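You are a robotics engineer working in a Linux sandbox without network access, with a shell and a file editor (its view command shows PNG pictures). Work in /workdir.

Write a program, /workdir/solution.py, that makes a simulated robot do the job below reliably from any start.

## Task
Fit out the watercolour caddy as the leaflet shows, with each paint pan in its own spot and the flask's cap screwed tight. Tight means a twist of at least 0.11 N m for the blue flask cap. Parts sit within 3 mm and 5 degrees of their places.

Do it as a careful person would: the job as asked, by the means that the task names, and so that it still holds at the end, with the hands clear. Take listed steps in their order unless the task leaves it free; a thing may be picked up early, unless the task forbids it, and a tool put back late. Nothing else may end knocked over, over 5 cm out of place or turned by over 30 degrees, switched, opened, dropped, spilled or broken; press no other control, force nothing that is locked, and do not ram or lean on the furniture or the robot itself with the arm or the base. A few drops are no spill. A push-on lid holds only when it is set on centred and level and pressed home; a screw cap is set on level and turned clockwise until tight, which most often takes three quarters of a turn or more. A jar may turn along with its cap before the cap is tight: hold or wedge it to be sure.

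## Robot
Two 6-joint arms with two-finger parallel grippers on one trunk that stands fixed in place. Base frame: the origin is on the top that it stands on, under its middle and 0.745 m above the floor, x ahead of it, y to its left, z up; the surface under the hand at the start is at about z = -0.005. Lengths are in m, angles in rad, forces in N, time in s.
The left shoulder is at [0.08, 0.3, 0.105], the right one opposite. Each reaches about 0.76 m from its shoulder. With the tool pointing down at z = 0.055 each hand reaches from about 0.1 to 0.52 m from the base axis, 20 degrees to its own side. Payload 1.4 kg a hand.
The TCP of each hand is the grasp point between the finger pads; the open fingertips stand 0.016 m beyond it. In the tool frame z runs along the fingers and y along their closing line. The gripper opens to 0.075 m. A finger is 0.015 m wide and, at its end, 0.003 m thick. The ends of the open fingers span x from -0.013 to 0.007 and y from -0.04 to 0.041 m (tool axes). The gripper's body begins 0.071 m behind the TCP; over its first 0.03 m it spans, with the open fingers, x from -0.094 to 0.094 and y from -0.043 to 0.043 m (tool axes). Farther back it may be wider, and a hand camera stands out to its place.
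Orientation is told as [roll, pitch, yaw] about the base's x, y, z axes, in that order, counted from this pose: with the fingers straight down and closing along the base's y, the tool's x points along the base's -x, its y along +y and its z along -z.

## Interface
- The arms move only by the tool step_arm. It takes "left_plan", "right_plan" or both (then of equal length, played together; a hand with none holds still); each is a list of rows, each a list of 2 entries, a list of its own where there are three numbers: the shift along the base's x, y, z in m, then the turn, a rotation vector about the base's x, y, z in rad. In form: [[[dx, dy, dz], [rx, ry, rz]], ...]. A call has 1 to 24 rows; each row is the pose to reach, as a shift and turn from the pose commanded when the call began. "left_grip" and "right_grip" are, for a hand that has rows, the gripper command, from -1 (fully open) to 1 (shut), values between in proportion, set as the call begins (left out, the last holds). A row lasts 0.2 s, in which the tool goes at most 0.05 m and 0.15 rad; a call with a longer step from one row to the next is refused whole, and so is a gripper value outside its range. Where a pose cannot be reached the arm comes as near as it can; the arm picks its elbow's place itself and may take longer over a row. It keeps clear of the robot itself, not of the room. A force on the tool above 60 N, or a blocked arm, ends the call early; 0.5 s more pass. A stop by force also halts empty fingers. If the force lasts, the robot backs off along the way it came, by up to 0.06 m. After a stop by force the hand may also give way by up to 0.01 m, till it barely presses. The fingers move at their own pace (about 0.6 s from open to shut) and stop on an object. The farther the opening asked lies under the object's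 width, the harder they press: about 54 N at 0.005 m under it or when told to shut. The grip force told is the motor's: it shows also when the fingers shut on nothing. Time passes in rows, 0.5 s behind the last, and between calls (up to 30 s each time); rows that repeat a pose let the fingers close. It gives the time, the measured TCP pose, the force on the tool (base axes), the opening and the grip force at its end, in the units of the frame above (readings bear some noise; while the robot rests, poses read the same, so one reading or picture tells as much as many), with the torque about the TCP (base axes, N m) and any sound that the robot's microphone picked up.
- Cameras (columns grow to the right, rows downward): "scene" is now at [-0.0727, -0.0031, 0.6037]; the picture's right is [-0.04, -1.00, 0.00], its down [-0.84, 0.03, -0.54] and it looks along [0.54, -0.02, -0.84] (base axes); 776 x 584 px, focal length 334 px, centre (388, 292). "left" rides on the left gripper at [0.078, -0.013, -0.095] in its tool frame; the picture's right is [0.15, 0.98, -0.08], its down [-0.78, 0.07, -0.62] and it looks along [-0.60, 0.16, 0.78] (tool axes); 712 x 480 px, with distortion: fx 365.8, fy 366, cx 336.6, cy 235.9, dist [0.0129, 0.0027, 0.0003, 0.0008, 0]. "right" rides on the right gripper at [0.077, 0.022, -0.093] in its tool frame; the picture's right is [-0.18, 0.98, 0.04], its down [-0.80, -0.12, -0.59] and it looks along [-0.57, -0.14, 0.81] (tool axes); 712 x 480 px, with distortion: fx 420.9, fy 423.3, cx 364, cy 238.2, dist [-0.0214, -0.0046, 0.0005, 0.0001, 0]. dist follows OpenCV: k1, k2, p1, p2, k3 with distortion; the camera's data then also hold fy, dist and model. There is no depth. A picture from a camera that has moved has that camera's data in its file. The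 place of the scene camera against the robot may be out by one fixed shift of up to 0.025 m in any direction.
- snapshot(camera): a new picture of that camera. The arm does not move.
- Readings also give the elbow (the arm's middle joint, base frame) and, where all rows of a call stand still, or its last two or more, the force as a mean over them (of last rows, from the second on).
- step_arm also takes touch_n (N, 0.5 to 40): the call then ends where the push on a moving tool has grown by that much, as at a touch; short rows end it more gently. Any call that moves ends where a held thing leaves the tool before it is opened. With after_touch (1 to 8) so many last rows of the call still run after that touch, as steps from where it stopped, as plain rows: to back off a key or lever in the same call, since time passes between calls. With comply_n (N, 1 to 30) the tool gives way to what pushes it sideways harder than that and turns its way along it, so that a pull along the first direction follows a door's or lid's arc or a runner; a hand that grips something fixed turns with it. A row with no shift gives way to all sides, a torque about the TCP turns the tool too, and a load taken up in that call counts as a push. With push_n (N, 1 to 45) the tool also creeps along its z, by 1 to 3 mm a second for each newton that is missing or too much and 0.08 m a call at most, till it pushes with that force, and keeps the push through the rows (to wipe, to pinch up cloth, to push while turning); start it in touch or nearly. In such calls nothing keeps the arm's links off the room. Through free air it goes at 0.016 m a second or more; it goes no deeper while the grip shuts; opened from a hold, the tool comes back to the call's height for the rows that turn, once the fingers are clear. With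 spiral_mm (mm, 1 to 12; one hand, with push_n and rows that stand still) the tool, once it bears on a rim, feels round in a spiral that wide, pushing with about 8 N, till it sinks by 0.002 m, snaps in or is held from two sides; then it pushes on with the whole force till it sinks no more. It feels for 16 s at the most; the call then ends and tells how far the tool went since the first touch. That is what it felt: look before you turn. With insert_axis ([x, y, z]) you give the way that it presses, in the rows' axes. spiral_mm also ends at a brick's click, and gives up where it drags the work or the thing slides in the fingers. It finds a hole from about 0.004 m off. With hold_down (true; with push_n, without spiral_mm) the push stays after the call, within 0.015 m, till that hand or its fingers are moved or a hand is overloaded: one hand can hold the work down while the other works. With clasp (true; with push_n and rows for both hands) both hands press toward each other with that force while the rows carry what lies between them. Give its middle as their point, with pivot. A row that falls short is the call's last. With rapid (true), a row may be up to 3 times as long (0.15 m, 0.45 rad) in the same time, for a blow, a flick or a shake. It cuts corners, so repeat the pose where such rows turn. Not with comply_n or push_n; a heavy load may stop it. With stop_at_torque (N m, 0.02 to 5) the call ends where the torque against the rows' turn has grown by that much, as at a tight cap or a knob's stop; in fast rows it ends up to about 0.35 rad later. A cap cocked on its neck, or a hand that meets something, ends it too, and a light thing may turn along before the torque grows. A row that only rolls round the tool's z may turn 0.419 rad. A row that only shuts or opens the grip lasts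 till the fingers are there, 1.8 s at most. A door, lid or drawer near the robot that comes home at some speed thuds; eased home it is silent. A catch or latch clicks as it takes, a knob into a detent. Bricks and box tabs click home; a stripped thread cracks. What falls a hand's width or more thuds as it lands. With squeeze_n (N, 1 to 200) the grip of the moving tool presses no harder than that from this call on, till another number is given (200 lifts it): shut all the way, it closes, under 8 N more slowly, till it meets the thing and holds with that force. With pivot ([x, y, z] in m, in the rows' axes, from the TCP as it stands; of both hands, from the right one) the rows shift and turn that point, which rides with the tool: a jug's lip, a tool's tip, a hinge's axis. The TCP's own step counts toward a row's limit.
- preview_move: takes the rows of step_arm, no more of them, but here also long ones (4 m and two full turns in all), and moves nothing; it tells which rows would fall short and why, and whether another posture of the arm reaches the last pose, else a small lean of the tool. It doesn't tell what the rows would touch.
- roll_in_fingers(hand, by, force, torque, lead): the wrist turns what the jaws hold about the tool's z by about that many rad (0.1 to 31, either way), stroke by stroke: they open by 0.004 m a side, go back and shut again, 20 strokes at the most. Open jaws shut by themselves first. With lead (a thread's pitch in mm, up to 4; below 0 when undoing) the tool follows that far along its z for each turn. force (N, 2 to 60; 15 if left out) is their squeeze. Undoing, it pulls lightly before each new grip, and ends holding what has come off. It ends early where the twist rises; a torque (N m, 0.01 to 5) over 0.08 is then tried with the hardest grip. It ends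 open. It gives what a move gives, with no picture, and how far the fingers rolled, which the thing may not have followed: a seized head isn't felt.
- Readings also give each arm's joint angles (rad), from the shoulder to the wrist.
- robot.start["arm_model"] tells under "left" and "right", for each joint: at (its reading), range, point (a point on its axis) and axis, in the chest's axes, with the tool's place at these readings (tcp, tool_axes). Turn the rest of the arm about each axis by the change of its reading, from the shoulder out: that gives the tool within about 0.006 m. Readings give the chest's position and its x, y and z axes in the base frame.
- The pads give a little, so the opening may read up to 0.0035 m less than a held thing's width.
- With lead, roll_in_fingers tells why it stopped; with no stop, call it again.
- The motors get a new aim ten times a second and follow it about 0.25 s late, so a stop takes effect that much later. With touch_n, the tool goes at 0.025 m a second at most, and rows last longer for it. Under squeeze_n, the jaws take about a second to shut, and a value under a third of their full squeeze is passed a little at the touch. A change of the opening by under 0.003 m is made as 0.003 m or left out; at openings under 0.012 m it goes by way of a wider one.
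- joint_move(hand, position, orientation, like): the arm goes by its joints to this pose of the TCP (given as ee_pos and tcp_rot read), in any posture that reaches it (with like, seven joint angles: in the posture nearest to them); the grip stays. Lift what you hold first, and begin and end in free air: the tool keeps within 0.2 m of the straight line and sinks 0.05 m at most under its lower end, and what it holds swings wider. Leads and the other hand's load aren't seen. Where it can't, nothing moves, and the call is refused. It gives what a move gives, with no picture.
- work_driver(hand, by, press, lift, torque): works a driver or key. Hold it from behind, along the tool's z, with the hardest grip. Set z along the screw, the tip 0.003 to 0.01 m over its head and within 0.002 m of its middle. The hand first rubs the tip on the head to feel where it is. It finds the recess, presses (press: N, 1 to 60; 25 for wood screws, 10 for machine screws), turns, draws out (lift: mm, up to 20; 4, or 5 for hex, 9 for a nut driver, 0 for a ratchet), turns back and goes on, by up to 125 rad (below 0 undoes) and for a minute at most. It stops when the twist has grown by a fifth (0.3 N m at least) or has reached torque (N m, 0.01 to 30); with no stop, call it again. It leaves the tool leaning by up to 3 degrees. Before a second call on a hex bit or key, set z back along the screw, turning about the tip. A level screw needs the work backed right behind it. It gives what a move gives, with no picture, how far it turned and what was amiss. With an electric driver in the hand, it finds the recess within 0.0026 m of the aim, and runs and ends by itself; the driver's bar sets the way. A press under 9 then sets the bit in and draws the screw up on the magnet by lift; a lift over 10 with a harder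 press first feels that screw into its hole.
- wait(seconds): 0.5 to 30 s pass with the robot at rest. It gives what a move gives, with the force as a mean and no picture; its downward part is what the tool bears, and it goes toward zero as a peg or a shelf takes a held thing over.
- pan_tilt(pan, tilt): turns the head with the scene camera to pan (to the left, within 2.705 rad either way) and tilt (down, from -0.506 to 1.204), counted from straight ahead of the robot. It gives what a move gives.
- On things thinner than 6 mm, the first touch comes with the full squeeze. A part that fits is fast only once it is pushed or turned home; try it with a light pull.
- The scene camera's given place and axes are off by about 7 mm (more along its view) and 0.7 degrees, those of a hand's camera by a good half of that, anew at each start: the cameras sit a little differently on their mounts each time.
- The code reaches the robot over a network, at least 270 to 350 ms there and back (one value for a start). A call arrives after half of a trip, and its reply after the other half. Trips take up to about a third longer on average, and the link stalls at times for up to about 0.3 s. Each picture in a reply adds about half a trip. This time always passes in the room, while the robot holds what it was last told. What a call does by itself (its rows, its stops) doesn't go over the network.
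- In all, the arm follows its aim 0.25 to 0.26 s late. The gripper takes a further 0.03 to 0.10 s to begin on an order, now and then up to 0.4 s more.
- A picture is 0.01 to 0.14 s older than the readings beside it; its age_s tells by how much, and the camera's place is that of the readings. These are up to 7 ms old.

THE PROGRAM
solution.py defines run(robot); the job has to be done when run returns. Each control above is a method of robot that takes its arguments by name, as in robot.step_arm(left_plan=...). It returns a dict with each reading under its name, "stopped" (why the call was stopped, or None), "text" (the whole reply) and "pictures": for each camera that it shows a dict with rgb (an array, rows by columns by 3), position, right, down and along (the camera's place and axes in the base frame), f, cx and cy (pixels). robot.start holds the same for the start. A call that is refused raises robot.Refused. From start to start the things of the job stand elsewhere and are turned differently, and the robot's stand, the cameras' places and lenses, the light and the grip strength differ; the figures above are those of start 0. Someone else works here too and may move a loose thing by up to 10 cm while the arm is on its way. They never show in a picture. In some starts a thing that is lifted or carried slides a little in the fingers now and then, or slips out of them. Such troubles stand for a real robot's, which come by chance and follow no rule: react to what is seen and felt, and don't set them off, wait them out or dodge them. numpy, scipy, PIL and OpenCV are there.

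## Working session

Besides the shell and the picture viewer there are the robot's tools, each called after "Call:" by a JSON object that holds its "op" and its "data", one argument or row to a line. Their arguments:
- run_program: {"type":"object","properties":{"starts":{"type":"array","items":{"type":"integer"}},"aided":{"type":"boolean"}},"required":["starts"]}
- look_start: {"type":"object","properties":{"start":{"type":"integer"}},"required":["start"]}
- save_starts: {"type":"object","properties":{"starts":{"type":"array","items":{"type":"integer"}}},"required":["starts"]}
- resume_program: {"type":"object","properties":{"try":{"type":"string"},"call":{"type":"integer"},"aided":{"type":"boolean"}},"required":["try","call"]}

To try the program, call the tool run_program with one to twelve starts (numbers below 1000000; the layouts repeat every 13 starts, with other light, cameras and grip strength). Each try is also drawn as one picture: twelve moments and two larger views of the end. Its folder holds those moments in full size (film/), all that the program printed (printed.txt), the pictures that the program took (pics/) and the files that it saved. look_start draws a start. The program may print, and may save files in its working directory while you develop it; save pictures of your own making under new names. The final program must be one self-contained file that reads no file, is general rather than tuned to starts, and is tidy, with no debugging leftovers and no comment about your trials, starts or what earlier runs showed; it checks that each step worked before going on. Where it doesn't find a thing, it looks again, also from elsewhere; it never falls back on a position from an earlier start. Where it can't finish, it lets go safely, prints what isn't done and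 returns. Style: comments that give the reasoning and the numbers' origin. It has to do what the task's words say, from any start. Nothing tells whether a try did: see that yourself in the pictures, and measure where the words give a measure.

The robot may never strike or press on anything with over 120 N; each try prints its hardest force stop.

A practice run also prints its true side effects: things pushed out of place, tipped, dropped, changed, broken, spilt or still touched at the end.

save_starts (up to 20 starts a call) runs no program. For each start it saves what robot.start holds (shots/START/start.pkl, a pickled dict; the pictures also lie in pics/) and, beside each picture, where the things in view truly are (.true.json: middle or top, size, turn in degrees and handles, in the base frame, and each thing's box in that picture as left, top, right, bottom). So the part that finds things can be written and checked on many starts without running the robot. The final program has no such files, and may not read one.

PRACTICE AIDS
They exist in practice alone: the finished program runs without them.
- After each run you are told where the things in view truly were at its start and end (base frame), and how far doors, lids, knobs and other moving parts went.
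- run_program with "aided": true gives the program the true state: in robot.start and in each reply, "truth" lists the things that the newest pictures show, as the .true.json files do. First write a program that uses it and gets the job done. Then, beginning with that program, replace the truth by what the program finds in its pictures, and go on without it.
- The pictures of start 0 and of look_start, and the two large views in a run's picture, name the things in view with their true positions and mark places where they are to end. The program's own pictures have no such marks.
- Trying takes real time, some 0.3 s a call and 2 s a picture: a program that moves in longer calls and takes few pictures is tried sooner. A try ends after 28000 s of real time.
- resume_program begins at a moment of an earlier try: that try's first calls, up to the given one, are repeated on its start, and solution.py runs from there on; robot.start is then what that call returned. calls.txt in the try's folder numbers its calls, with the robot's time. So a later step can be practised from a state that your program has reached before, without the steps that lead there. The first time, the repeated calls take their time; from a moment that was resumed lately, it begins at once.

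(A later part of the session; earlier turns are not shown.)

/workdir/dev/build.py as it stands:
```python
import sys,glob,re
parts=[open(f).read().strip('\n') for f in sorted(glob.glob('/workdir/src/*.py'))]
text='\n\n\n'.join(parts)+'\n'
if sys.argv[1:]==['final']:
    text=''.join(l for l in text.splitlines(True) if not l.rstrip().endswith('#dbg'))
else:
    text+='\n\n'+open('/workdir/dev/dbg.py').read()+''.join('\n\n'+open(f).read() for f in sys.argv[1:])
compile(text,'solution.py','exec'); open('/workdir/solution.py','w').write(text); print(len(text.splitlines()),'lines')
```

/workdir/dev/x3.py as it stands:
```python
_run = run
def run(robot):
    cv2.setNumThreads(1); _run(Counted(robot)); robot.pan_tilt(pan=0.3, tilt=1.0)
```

View /workdir/v/a.jpg

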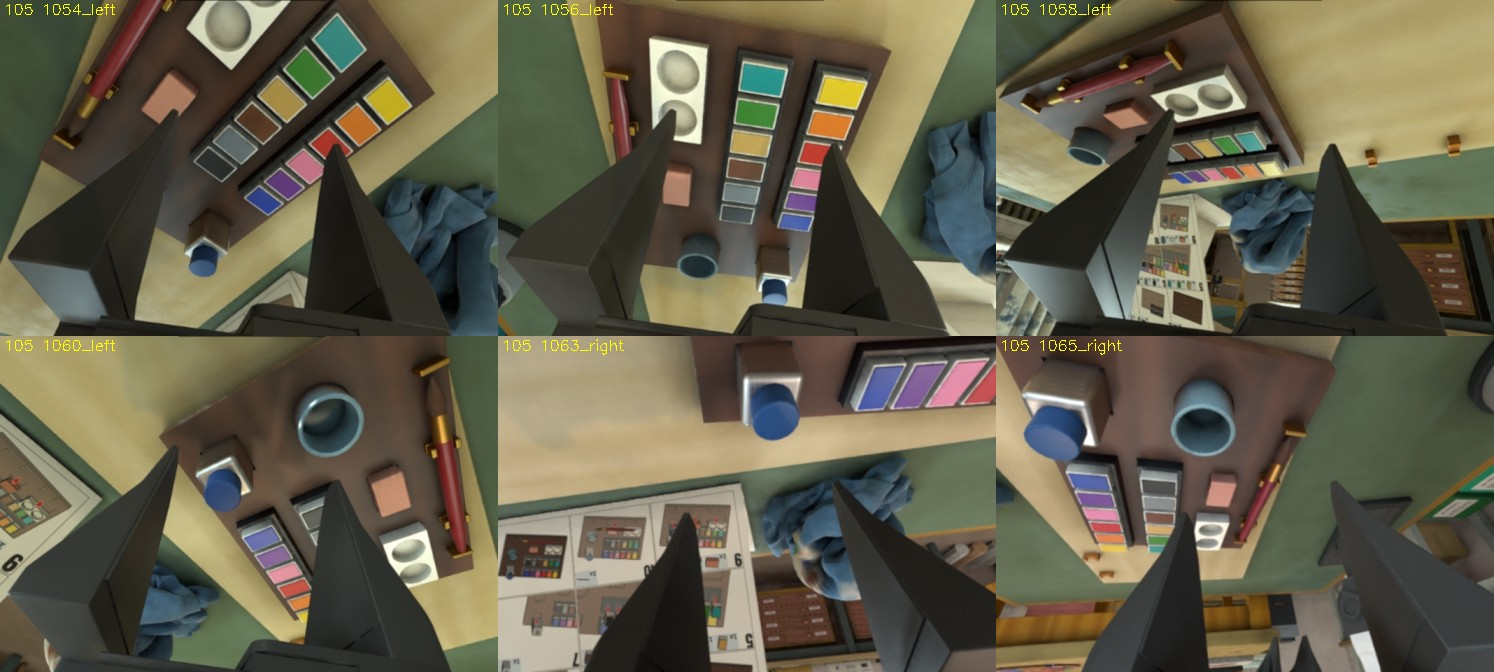

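```bash
cd /workdir && ls runs/048_start105/pics/*.png | xargs -n1 basename | sort -n | awk -F_ '$1>190 && $1<360' | tr '\n' ' '; cat dev/pic.py
```

```text
194_right.png 205_left.png 212_left.png 214_left.png 222_left.png 228_left.png 233_right.png 240_right.png 251_left.png 261_left.png 263_left.png 272_left.png 278_left.png 281_left.png 289_left.png 291_left.png 297_left.png 304_left.png 306_left.png 313_left.png 315_left.png 323_left.png 329_left.png 333_right.png 342_right.png 353_right.png 355_right.png 357_right.png import cv2,glob,numpy as np,sys,os
# pic.py RUNDIR from to [scale] [cols] [step]
d='/workdir/runs/'+sys.argv[1]; a,b=int(sys.argv[2]),int(sys.argv[3]); k=float(sys.argv[4]) if len(sys.argv)>4 else .4; c=int(sys.argv[5]) if len(sys.argv)>5 else 5; st=int(sys.argv[6]) if len(sys.argv)>6 else 1
num=lambda f:int(os.path.basename(f).split('_')[0])
ims=[]
for f in [f for f in sorted(glob.glob(d+'/pics/*.png'),key=num) if a<=num(f)<=b][::st]:
    im=cv2.resize(cv2.imread(f),(int(712*k),int(480*k)),interpolation=cv2.INTER_AREA); cv2.putText(im,os.path.basename(f)[:-4],(3,14),0,.5,(0,0,0),3); cv2.putText(im,os.path.basename(f)[:-4],(3,14),0,.5,(0,255,255),1); ims.append(im)
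while len(ims)%c: ims.append(ims[0]*0)
cv2.imwrite('/workdir/v/a.jpg',np.vstack([np.hstack(ims[i:i+c]) for i in range(0,len(ims),c)]),[1,90])
```

```bash
cd /workdir && python3 dev/pic.py 048_start105 330 385 0.5 4
```

```text
(no output)
```

View /workdir/v/a.jpg

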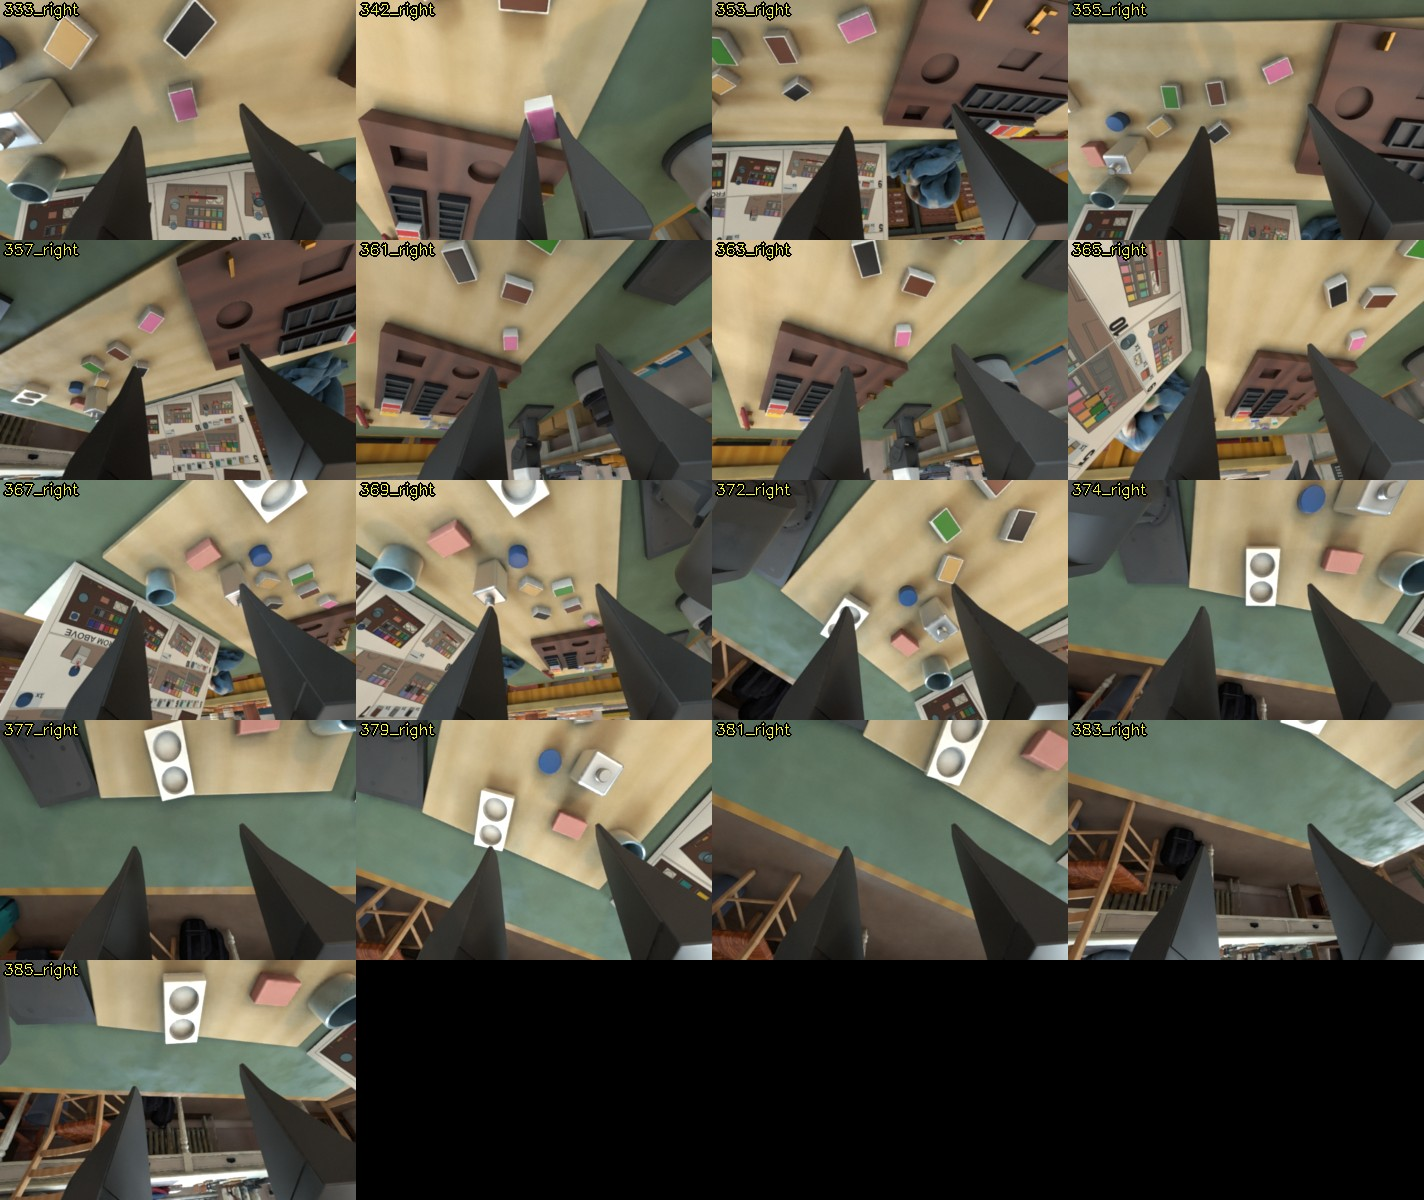

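```bash
cd /workdir && python3 - <<'E'
import cv2,numpy as np
d='runs/048_start105/pics/'
ims=[cv2.resize(cv2.imread(d+f+'.png')[140:340,260:500],None,fx=3,fy=3,interpolation=cv2.INTER_CUBIC) for f in ('240_right','342_right')]
cv2.imwrite('v/a.jpg',np.hstack(ims))
E
sed -n 310,335p runs/048_start105/calls.txt | tr '\n' ';'
```

```text
310 670.5 s snapshot;311 673.9 s step_arm;312 674.3 s snapshot;313 677.9 s step_arm;314 678.2 s snapshot;315 682.3 s step_arm;316 686.0 s step_arm;317 686.3 s snapshot;318 692.9 s step_arm;319 693.3 s snapshot;320 696.5 s step_arm;321 696.8 s snapshot;322 700.6 s step_arm;323 701.0 s snapshot;324 704.0 s step_arm;325 704.3 s snapshot;326 708.1 s step_arm;327 711.4 s step_arm;328 711.7 s snapshot;329 715.3 s step_arm;330 715.7 s snapshot;331 718.5 s step_arm;332 718.8 s snapshot;333 722.0 s step_arm;334 722.3 s snapshot;335 725.5 s step_arm;
```

View /workdir/v/a.jpg

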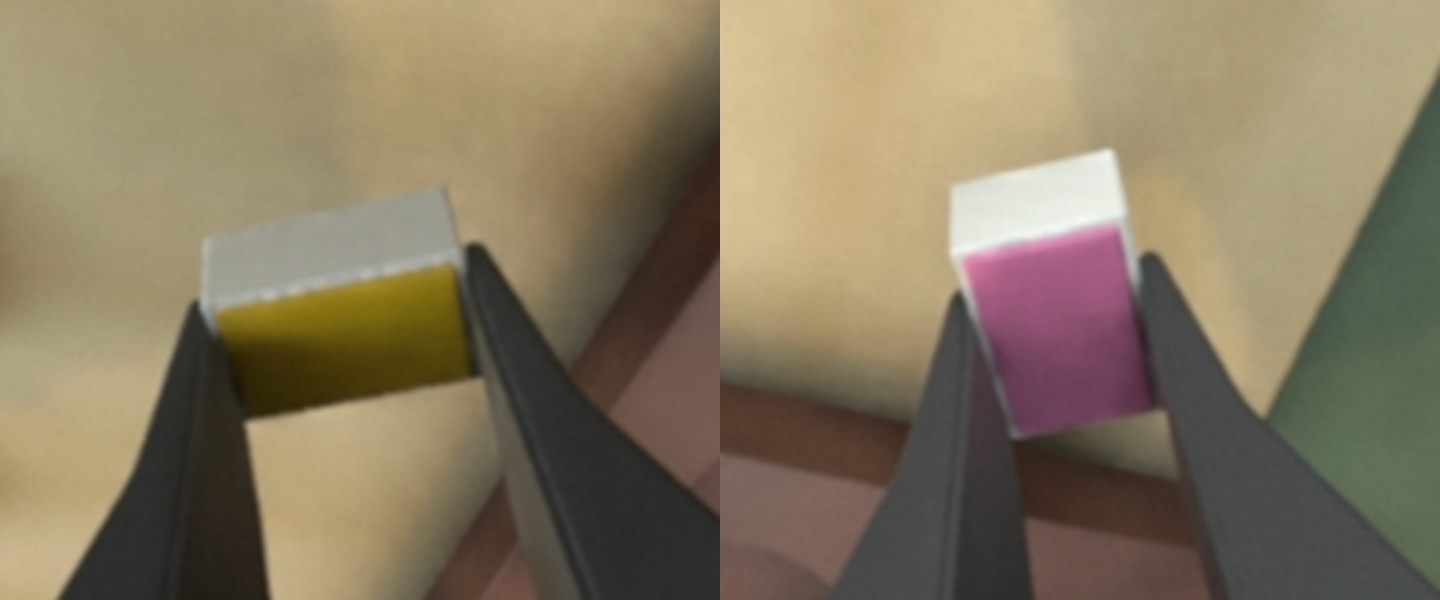

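```bash
cd /workdir && sed -n 288,311p runs/048_start105/calls.txt | tr '\n' ';'; python3 dev/build.py dev/x3.py
```

```text
288 627.8 s step_arm;289 631.6 s step_arm;290 635.9 s step_arm;291 636.2 s snapshot;292 638.3 s step_arm;293 640.0 s step_arm;294 641.5 s step_arm;295 642.5 s step_arm;296 644.4 s step_arm;297 648.1 s step_arm;298 651.5 s step_arm;299 651.9 s snapshot;300 654.6 s step_arm;301 655.6 s step_arm;302 656.7 s step_arm;303 658.0 s step_arm;304 659.0 s step_arm;305 660.1 s step_arm;306 661.2 s step_arm;307 662.2 s step_arm;308 664.3 s step_arm;309 670.1 s step_arm;310 670.5 s snapshot;311 673.9 s step_arm;1905 lines
```

Call:
{"op": "run_program", "data": {
  "starts": [105],
  "aided": true
}}

```text
start 105: the program ran to its end; ended at 2123 s after 1002 calls; force stops 0; side effects: none; picture: runs/049_start105/film.png
truly, at the start (base frame, m): walnut watercolour caddy middle [0.313, 0.084, 0.018], turned -107.0 degrees; black pan rack middle [0.454, 0.068, 0.01], turned 79.0 degrees; black pan rack middle [0.373, -0.273, 0.01], turned 81.0 degrees; yellow paint pan middle [0.309, -0.237, 0.01], turned 47.0 degrees; orange paint pan middle [0.432, 0.253, 0.01], turned 138.0 degrees; red paint pan middle [0.458, 0.331, 0.01], turned 141.0 degrees; pink paint pan middle [0.338, -0.196, 0.01], turned 82.0 degrees; purple paint pan middle [0.319, 0.356, 0.01], turned 56.0 degrees; blue paint pan middle [0.36, 0.262, 0.01], turned -84.0 degrees; teal paint pan middle [0.291, 0.309, 0.01], turned -168.0 degrees; green paint pan middle [0.223, -0.218, 0.01], turned 78.0 degrees; beige paint pan middle [0.261, -0.25, 0.01], turned -158.0 degrees; brown paint pan middle [0.229, -0.16, 0.01], turned 87.0 degrees; grey paint pan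 middle [0.357, 0.339, 0.01], turned 147.0 degrees; black paint pan middle [0.286, -0.172, 0.01], turned -152.0 degrees; square water flask middle [0.289, -0.306, 0.033], turned 79.0 degrees
truly, at the end (base frame, m): walnut watercolour caddy middle [0.314, 0.085, 0.018], turned -107.0 degrees; black pan rack middle [0.392, 0.107, 0.023], turned -107.0 degrees; black pan rack middle [0.34, 0.122, 0.023], turned 73.0 degrees; yellow paint pan middle [0.41, 0.165, 0.033], turned -107.0 degrees; orange paint pan middle [0.403, 0.142, 0.033], turned 73.0 degrees; red paint pan middle [0.396, 0.118, 0.033], turned 73.0 degrees; pink paint pan middle [0.389, 0.094, 0.033], turned -107.0 degrees; purple paint pan middle [0.382, 0.071, 0.033], turned -107.0 degrees; blue paint pan middle [0.374, 0.047, 0.033], turned -107.0 degrees; teal paint pan middle [0.358, 0.181, 0.033], turned -107.0 degrees; green paint pan middle [0.35, 0.158, 0.033], turned 73.0 degrees; beige paint pan middle [0.343, 0.134, 0.033], turned -107.0 degrees; brown paint pan middle [0.336, 0.11, 0.033], turned 73.0 degrees; grey paint pan middle [0.329, 0.087, 0.033], turned 73.0 degrees; black paint pan middle [0.322, 0.063, 0.033], turned -107.0 degrees; square water flask middle [0.348, -0.02, 0.039], turned 72.0 degrees
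The cap is tight at 0.24 N m.
While fitting the cup: the cup is not where it was.
While fitting the cup: the right arm was stopped: stopped in row 5 (right hand): the held thing left the tool; the commanded pose is now the measured one.
The caddy is fitted out.
```

```bash
cd /workdir && python3 dev/build.py final && cmp solution.py final_v2.py
```

```text
1771 lines
```

Call:
{"op": "run_program", "data": {
  "starts": [106,107,108,109,123,124]
}}

```text
start 106: the program ran to its end; ended at 1810 s after 901 calls; force stops 0; side effects: none; picture: runs/050_start106/film.png
truly, at the start (base frame, m): walnut watercolour caddy middle [0.327, 0.17, 0.019], turned -96.0 degrees; black pan rack middle [0.475, 0.127, 0.01], turned 84.0 degrees; black pan rack middle [0.43, -0.192, 0.01], turned 83.0 degrees; yellow paint pan middle [0.338, -0.096, 0.01], turned -115.0 degrees; orange paint pan middle [0.29, 0.416, 0.01], turned -178.0 degrees; red paint pan middle [0.448, 0.401, 0.01], turned 27.0 degrees; pink paint pan middle [0.422, 0.338, 0.01], turned 134.0 degrees; purple paint pan middle [0.365, 0.341, 0.01], turned -120.0 degrees; blue paint pan middle [0.243, -0.192, 0.01], turned 105.0 degrees; teal paint pan middle [0.359, -0.159, 0.01], turned -133.0 degrees; green paint pan middle [0.277, -0.095, 0.01], turned -72.0 degrees; beige paint pan middle [0.325, -0.182, 0.01], turned -126.0 degrees; brown paint pan middle [0.298, 0.36, 0.01], turned -34.0 degrees; grey paint pan middle [0.398, 0.398, 0.01], turned 135.0 degrees; black paint pan middle [0.388, -0.125, 0.01], turned 150.0 degrees; square water flask middle [0.368, -0.236, 0.035], turned 17.0 degrees
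truly, at the end (base frame, m): walnut watercolour caddy middle [0.327, 0.171, 0.019], turned -96.0 degrees; black pan rack middle [0.406, 0.209, 0.024], turned 84.0 degrees; black pan rack middle [0.348, 0.216, 0.024], turned -96.0 degrees; yellow paint pan middle [0.414, 0.276, 0.035], turned -97.0 degrees; orange paint pan middle [0.411, 0.249, 0.035], turned 84.0 degrees; red paint pan middle [0.408, 0.223, 0.035], turned -96.0 degrees; pink paint pan middle [0.405, 0.196, 0.035], turned 84.0 degrees; purple paint pan middle [0.402, 0.17, 0.035], turned 83.0 degrees; blue paint pan middle [0.399, 0.143, 0.035], turned 84.0 degrees; teal paint pan middle [0.356, 0.282, 0.035], turned 84.0 degrees; green paint pan middle [0.353, 0.256, 0.035], turned -96.0 degrees; beige paint pan middle [0.35, 0.229, 0.035], turned -96.0 degrees; brown paint pan middle [0.347, 0.202, 0.035], turned -96.0 degrees; grey paint pan middle [0.344, 0.176, 0.035], turned 84.0 degrees; black paint pan middle [0.341, 0.15, 0.035], turned -96.0 degrees; square water flask middle [0.384, 0.067, 0.042], turned 82.0 degrees
While fitting the near rack: the rack is not where it was.
The cap is tight at 0.47 N m.
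The caddy is fitted out.

start 107: the program ran to its end; ended at 1940 s after 948 calls; force stops 0; side effects: none; picture: runs/050_start107/film.png
truly, at the start (base frame, m): walnut watercolour caddy middle [0.253, 0.187, 0.018], turned -84.0 degrees; black pan rack middle [0.398, 0.205, 0.009], turned 92.0 degrees; black pan rack middle [0.427, -0.146, 0.009], turned -90.0 degrees; yellow paint pan middle [0.376, -0.152, 0.009], turned -105.0 degrees; orange paint pan middle [0.369, -0.1, 0.009], turned -97.0 degrees; pink paint pan middle [0.327, -0.141, 0.009], turned 31.0 degrees; purple paint pan middle [0.312, 0.453, 0.009], turned -176.0 degrees; blue paint pan middle [0.265, -0.155, 0.009], turned 44.0 degrees; teal paint pan middle [0.331, 0.362, 0.009], turned -95.0 degrees; beige paint pan middle [0.316, -0.083, 0.009], turned 137.0 degrees; grey paint pan middle [0.271, 0.366, 0.009], turned 78.0 degrees; black paint pan middle [0.255, -0.087, 0.009], turned 81.0 degrees; square water flask middle [0.368, -0.215, 0.033], turned 70.0 degrees; small rinsing cup middle [0.462, -0.28, 0.02], turned 60.0 degrees; twin mixing dish middle [0.26, -0.305, 0.01], turned 21.0 degrees; pink block eraser middle [0.358, -0.291, 0.01], turned -48.0 degrees
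truly, at the end (base frame, m): walnut watercolour caddy middle [0.254, 0.189, 0.018], turned -84.0 degrees; black pan rack middle [0.321, 0.241, 0.023], turned 96.0 degrees; black pan rack middle [0.264, 0.235, 0.023], turned -84.0 degrees; yellow paint pan middle [0.314, 0.306, 0.033], turned 96.0 degrees; orange paint pan middle [0.317, 0.28, 0.033], turned -84.0 degrees; red paint pan middle [0.32, 0.254, 0.033], turned 96.0 degrees; pink paint pan middle [0.322, 0.228, 0.033], turned -84.0 degrees; purple paint pan middle [0.325, 0.203, 0.033], turned 96.0 degrees; blue paint pan middle [0.328, 0.177, 0.033], turned -84.0 degrees; teal paint pan middle [0.256, 0.3, 0.033], turned 96.0 degrees; green paint pan middle [0.259, 0.274, 0.033], turned -84.0 degrees; beige paint pan middle [0.262, 0.248, 0.033], turned 96.0 degrees; brown paint pan middle [0.265, 0.222, 0.033], turned -84.0 degrees; grey paint pan middle [0.268, 0.197, 0.033], turned -84.0 degrees; black paint pan middle [0.271, 0.171, 0.033], turned -84.0 degrees; square water flask middle [0.33, 0.102, 0.04], turned 95.0 degrees
While fitting the black pan: the black pan did not go in.
The cap is tight at 0.29 N m.
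The caddy is fitted out.

start 108: the program ran to its end; ended at 1949 s after 932 calls; force stops 0; side effects: none; picture: runs/050_start108/film.png
truly, at the start (base frame, m): walnut watercolour caddy middle [0.259, 0.173, 0.021], turned -86.0 degrees; black pan rack middle [0.403, 0.183, 0.013], turned 85.0 degrees; black pan rack middle [0.449, -0.18, 0.013], turned 91.0 degrees; yellow paint pan middle [0.326, 0.347, 0.013], turned -82.0 degrees; red paint pan middle [0.313, -0.14, 0.013], turned 95.0 degrees; pink paint pan middle [0.315, 0.407, 0.013], turned 0.0 degrees; purple paint pan middle [0.383, -0.115, 0.013], turned 87.0 degrees; blue paint pan middle [0.275, -0.181, 0.013], turned -13.0 degrees; green paint pan middle [0.25, -0.12, 0.013], turned 68.0 degrees; beige paint pan middle [0.391, -0.152, 0.013], turned 107.0 degrees; brown paint pan middle [0.319, -0.184, 0.013], turned -169.0 degrees; grey paint pan middle [0.25, 0.376, 0.013], turned 160.0 degrees; black paint pan middle [0.191, 0.344, 0.013], turned 147.0 degrees; square water flask middle [0.368, -0.228, 0.035], turned -121.0 degrees; small rinsing cup middle [0.457, -0.293, 0.023], turned -118.0 degrees; twin mixing dish middle [0.274, -0.348, 0.014], turned -149.0 degrees
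truly, at the end (base frame, m): walnut watercolour caddy middle [0.261, 0.175, 0.021], turned -86.0 degrees; black pan rack middle [0.325, 0.223, 0.026], turned -86.0 degrees; black pan rack middle [0.272, 0.219, 0.026], turned 94.0 degrees; yellow paint pan middle [0.32, 0.283, 0.035], turned -86.0 degrees; orange paint pan middle [0.322, 0.259, 0.035], turned 94.0 degrees; red paint pan middle [0.324, 0.235, 0.035], turned 94.0 degrees; pink paint pan middle [0.326, 0.21, 0.035], turned -85.0 degrees; purple paint pan middle [0.328, 0.186, 0.035], turned 94.0 degrees; blue paint pan middle [0.33, 0.163, 0.035], turned 94.0 degrees; teal paint pan middle [0.267, 0.279, 0.035], turned -86.0 degrees; green paint pan middle [0.269, 0.255, 0.035], turned 94.0 degrees; beige paint pan middle [0.271, 0.23, 0.035], turned 95.0 degrees; brown paint pan middle [0.273, 0.206, 0.035], turned 95.0 degrees; grey paint pan middle [0.275, 0.182, 0.035], turned 95.0 degrees; black paint pan middle [0.277, 0.158, 0.035], turned 95.0 degrees; square water flask middle [0.329, 0.092, 0.042], turned -177.0 degrees
While fitting the brown pan: the right arm was stopped: stopped in row 7 (right hand): the held thing left the tool; the commanded pose is now the measured one.
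The cap is tight at 0.24 N m.
The caddy is fitted out.

start 109: the program ran to its end; ended at 1986 s after 921 calls; force stops 0; side effects: none; picture: runs/050_start109/film.png
truly, at the start (base frame, m): walnut watercolour caddy middle [0.24, 0.164, 0.025], turned -85.0 degrees; black pan rack middle [0.39, 0.174, 0.016], turned 95.0 degrees; black pan rack middle [0.42, -0.199, 0.016], turned 98.0 degrees; yellow paint pan middle [0.237, -0.133, 0.016], turned 136.0 degrees; orange paint pan middle [0.254, 0.379, 0.016], turned -172.0 degrees; purple paint pan middle [0.296, -0.145, 0.016], turned 21.0 degrees; blue paint pan middle [0.348, -0.151, 0.016], turned -1.0 degrees; teal paint pan middle [0.232, -0.203, 0.016], turned 95.0 degrees; beige paint pan middle [0.371, -0.099, 0.016], turned 128.0 degrees; brown paint pan middle [0.299, -0.205, 0.016], turned -29.0 degrees; grey paint pan middle [0.21, 0.353, 0.016], turned 133.0 degrees; black paint pan middle [0.337, 0.364, 0.016], turned 114.0 degrees; square water flask middle [0.349, -0.258, 0.04], turned 0.0 degrees; small rinsing cup middle [0.431, -0.337, 0.027], turned 77.0 degrees; twin mixing dish middle [0.269, -0.331, 0.017], turned -50.0 degrees; pink block eraser middle [0.363, -0.317, 0.017], turned -28.0 degrees
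truly, at the end (base frame, m): walnut watercolour caddy middle [0.241, 0.164, 0.025], turned -85.0 degrees; black pan rack middle [0.31, 0.216, 0.03], turned 95.0 degrees; black pan rack middle [0.253, 0.211, 0.03], turned 95.0 degrees; yellow paint pan middle [0.305, 0.282, 0.04], turned 95.0 degrees; orange paint pan middle [0.307, 0.255, 0.04], turned 95.0 degrees; red paint pan middle [0.309, 0.229, 0.04], turned 95.0 degrees; pink paint pan middle [0.311, 0.203, 0.04], turned 95.0 degrees; purple paint pan middle [0.313, 0.176, 0.04], turned -85.0 degrees; blue paint pan middle [0.316, 0.15, 0.04], turned -85.0 degrees; teal paint pan middle [0.247, 0.277, 0.04], turned 95.0 degrees; green paint pan middle [0.25, 0.251, 0.04], turned -85.0 degrees; beige paint pan middle [0.252, 0.225, 0.04], turned 95.0 degrees; brown paint pan middle [0.254, 0.198, 0.04], turned -85.0 degrees; grey paint pan middle [0.256, 0.172, 0.04], turned 95.0 degrees; black paint pan middle [0.258, 0.146, 0.04], turned -85.0 degrees; square water flask middle [0.316, 0.074, 0.047], turned 4.0 degrees
While fitting the cap: the cap did not go in.
The cap is tight at 0.22 N m.
The caddy is fitted out.

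start 123: the program ran to its end; ended at 2146 s after 1013 calls; force stops 0; side effects: none; picture: runs/050_start123/film.png
truly, at the start (base frame, m): walnut watercolour caddy middle [0.259, 0.251, 0.018], turned -77.0 degrees; black pan rack middle [0.405, 0.296, 0.01], turned 106.0 degrees; black pan rack middle [0.464, -0.057, 0.01], turned 97.0 degrees; yellow paint pan middle [0.407, -0.039, 0.01], turned 66.0 degrees; red paint pan middle [0.253, 0.436, 0.01], turned 131.0 degrees; pink paint pan middle [0.369, -0.081, 0.01], turned 78.0 degrees; purple paint pan middle [0.301, -0.024, 0.01], turned 50.0 degrees; blue paint pan middle [0.284, 0.485, 0.01], turned 174.0 degrees; teal paint pan middle [0.389, 0.004, 0.01], turned -78.0 degrees; green paint pan middle [0.188, 0.44, 0.01], turned -153.0 degrees; beige paint pan middle [0.359, -0.034, 0.01], turned -5.0 degrees; brown paint pan middle [0.312, -0.072, 0.01], turned -75.0 degrees; grey paint pan middle [0.221, 0.474, 0.01], turned 16.0 degrees; black paint pan middle [0.306, 0.435, 0.01], turned -172.0 degrees; square water flask middle [0.431, -0.158, 0.032], turned 16.0 degrees; small rinsing cup middle [0.511, -0.169, 0.02], turned 174.0 degrees
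truly, at the end (base frame, m): walnut watercolour caddy middle [0.26, 0.251, 0.018], turned -77.0 degrees; black pan rack middle [0.316, 0.307, 0.023], turned 103.0 degrees; black pan rack middle [0.264, 0.295, 0.023], turned 103.0 degrees; yellow paint pan middle [0.303, 0.367, 0.032], turned -77.0 degrees; orange paint pan middle [0.308, 0.343, 0.032], turned 103.0 degrees; red paint pan middle [0.314, 0.32, 0.032], turned -77.0 degrees; pink paint pan middle [0.319, 0.296, 0.032], turned 103.0 degrees; purple paint pan middle [0.324, 0.272, 0.032], turned -77.0 degrees; blue paint pan middle [0.329, 0.248, 0.032], turned 103.0 degrees; teal paint pan middle [0.251, 0.354, 0.032], turned -77.0 degrees; green paint pan middle [0.257, 0.331, 0.032], turned 103.0 degrees; beige paint pan middle [0.262, 0.307, 0.032], turned -77.0 degrees; brown paint pan middle [0.267, 0.284, 0.032], turned -77.0 degrees; grey paint pan middle [0.272, 0.26, 0.032], turned -77.0 degrees; black paint pan middle [0.278, 0.236, 0.032], turned 103.0 degrees; square water flask middle [0.339, 0.178, 0.039], turned 101.0 degrees
The cap is tight at 0.22 N m.
The caddy is fitted out.

start 124: the program ran to its end; ended at 2052 s after 973 calls; force stops 0; side effects: none; picture: runs/050_start124/film.png
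truly, at the start (base frame, m): walnut watercolour caddy middle [0.281, 0.116, 0.019], turned -93.0 degrees; black pan rack middle [0.424, 0.081, 0.011], turned -92.0 degrees; black pan rack middle [0.416, -0.253, 0.011], turned 82.0 degrees; yellow paint pan middle [0.311, -0.158, 0.011], turned -12.0 degrees; orange paint pan middle [0.303, 0.308, 0.011], turned -143.0 degrees; red paint pan middle [0.251, 0.32, 0.011], turned 73.0 degrees; pink paint pan middle [0.364, 0.348, 0.011], turned -164.0 degrees; purple paint pan middle [0.288, -0.235, 0.011], turned -2.0 degrees; blue paint pan middle [0.247, -0.166, 0.011], turned 46.0 degrees; teal paint pan middle [0.224, -0.235, 0.011], turned 36.0 degrees; green paint pan middle [0.323, 0.378, 0.011], turned -108.0 degrees; beige paint pan middle [0.352, -0.243, 0.011], turned -163.0 degrees; brown paint pan middle [0.353, -0.165, 0.011], turned -122.0 degrees; grey paint pan middle [0.263, 0.354, 0.011], turned 88.0 degrees; black paint pan middle [0.369, 0.285, 0.011], turned 60.0 degrees; square water flask middle [0.338, -0.291, 0.033], turned -8.0 degrees
truly, at the end (base frame, m): walnut watercolour caddy middle [0.282, 0.117, 0.019], turned -93.0 degrees; black pan rack middle [0.352, 0.156, 0.024], turned -93.0 degrees; black pan rack middle [0.298, 0.158, 0.024], turned 87.0 degrees; yellow paint pan middle [0.355, 0.216, 0.033], turned 87.0 degrees; orange paint pan middle [0.354, 0.192, 0.033], turned 88.0 degrees; red paint pan middle [0.352, 0.168, 0.033], turned 87.0 degrees; pink paint pan middle [0.351, 0.144, 0.033], turned 88.0 degrees; purple paint pan middle [0.35, 0.119, 0.033], turned -93.0 degrees; blue paint pan middle [0.348, 0.095, 0.033], turned -92.0 degrees; teal paint pan middle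 [0.301, 0.218, 0.033], turned 87.0 degrees; green paint pan middle [0.3, 0.194, 0.033], turned 87.0 degrees; beige paint pan middle [0.299, 0.17, 0.033], turned 87.0 degrees; brown paint pan middle [0.297, 0.146, 0.033], turned -93.0 degrees; grey paint pan middle [0.297, 0.121, 0.033], turned -92.0 degrees; black paint pan middle [0.295, 0.097, 0.033], turned -93.0 degrees; square water flask middle [0.339, 0.026, 0.039], turned -4.0 degrees
The cap is tight at 0.21 N m.
The caddy is fitted out.
```

```bash
cd /workdir && cat > dev/endv.py <<'E'
# for each try of a run: the two of the last hand pictures that show most paint -> v/a.jpg
import cv2,glob,numpy as np,sys,os
ims=[]
for d in sorted(glob.glob('/workdir/runs/'+sys.argv[1]+'*')):
    fs=sorted(glob.glob(d+'/pics/*.png'),key=lambda f:int(os.path.basename(f).split('_')[0]))[-7:]
    def score(f):
        h=cv2.cvtColor(cv2.imread(f),cv2.COLOR_BGR2HSV)
        return (((h[...,0]<12)|(h[...,0]>165))&(h[...,2]<130)&(h[...,1]>50)).mean()
    for f in sorted(fs,key=score)[-3:]:
        im=cv2.resize(cv2.imread(f),(498,336),interpolation=cv2.INTER_AREA); cv2.putText(im,d[-3:]+' '+os.path.basename(f)[:-4],(3,14),0,.5,(0,255,255),1); ims.append(im)
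cv2.imwrite('/workdir/v/a.jpg',np.vstack([np.hstack(ims[i:i+3]) for i in range(0,len(ims),3)]),[1,88])
E
python3 dev/endv.py 050
```

```text
(no output)
```

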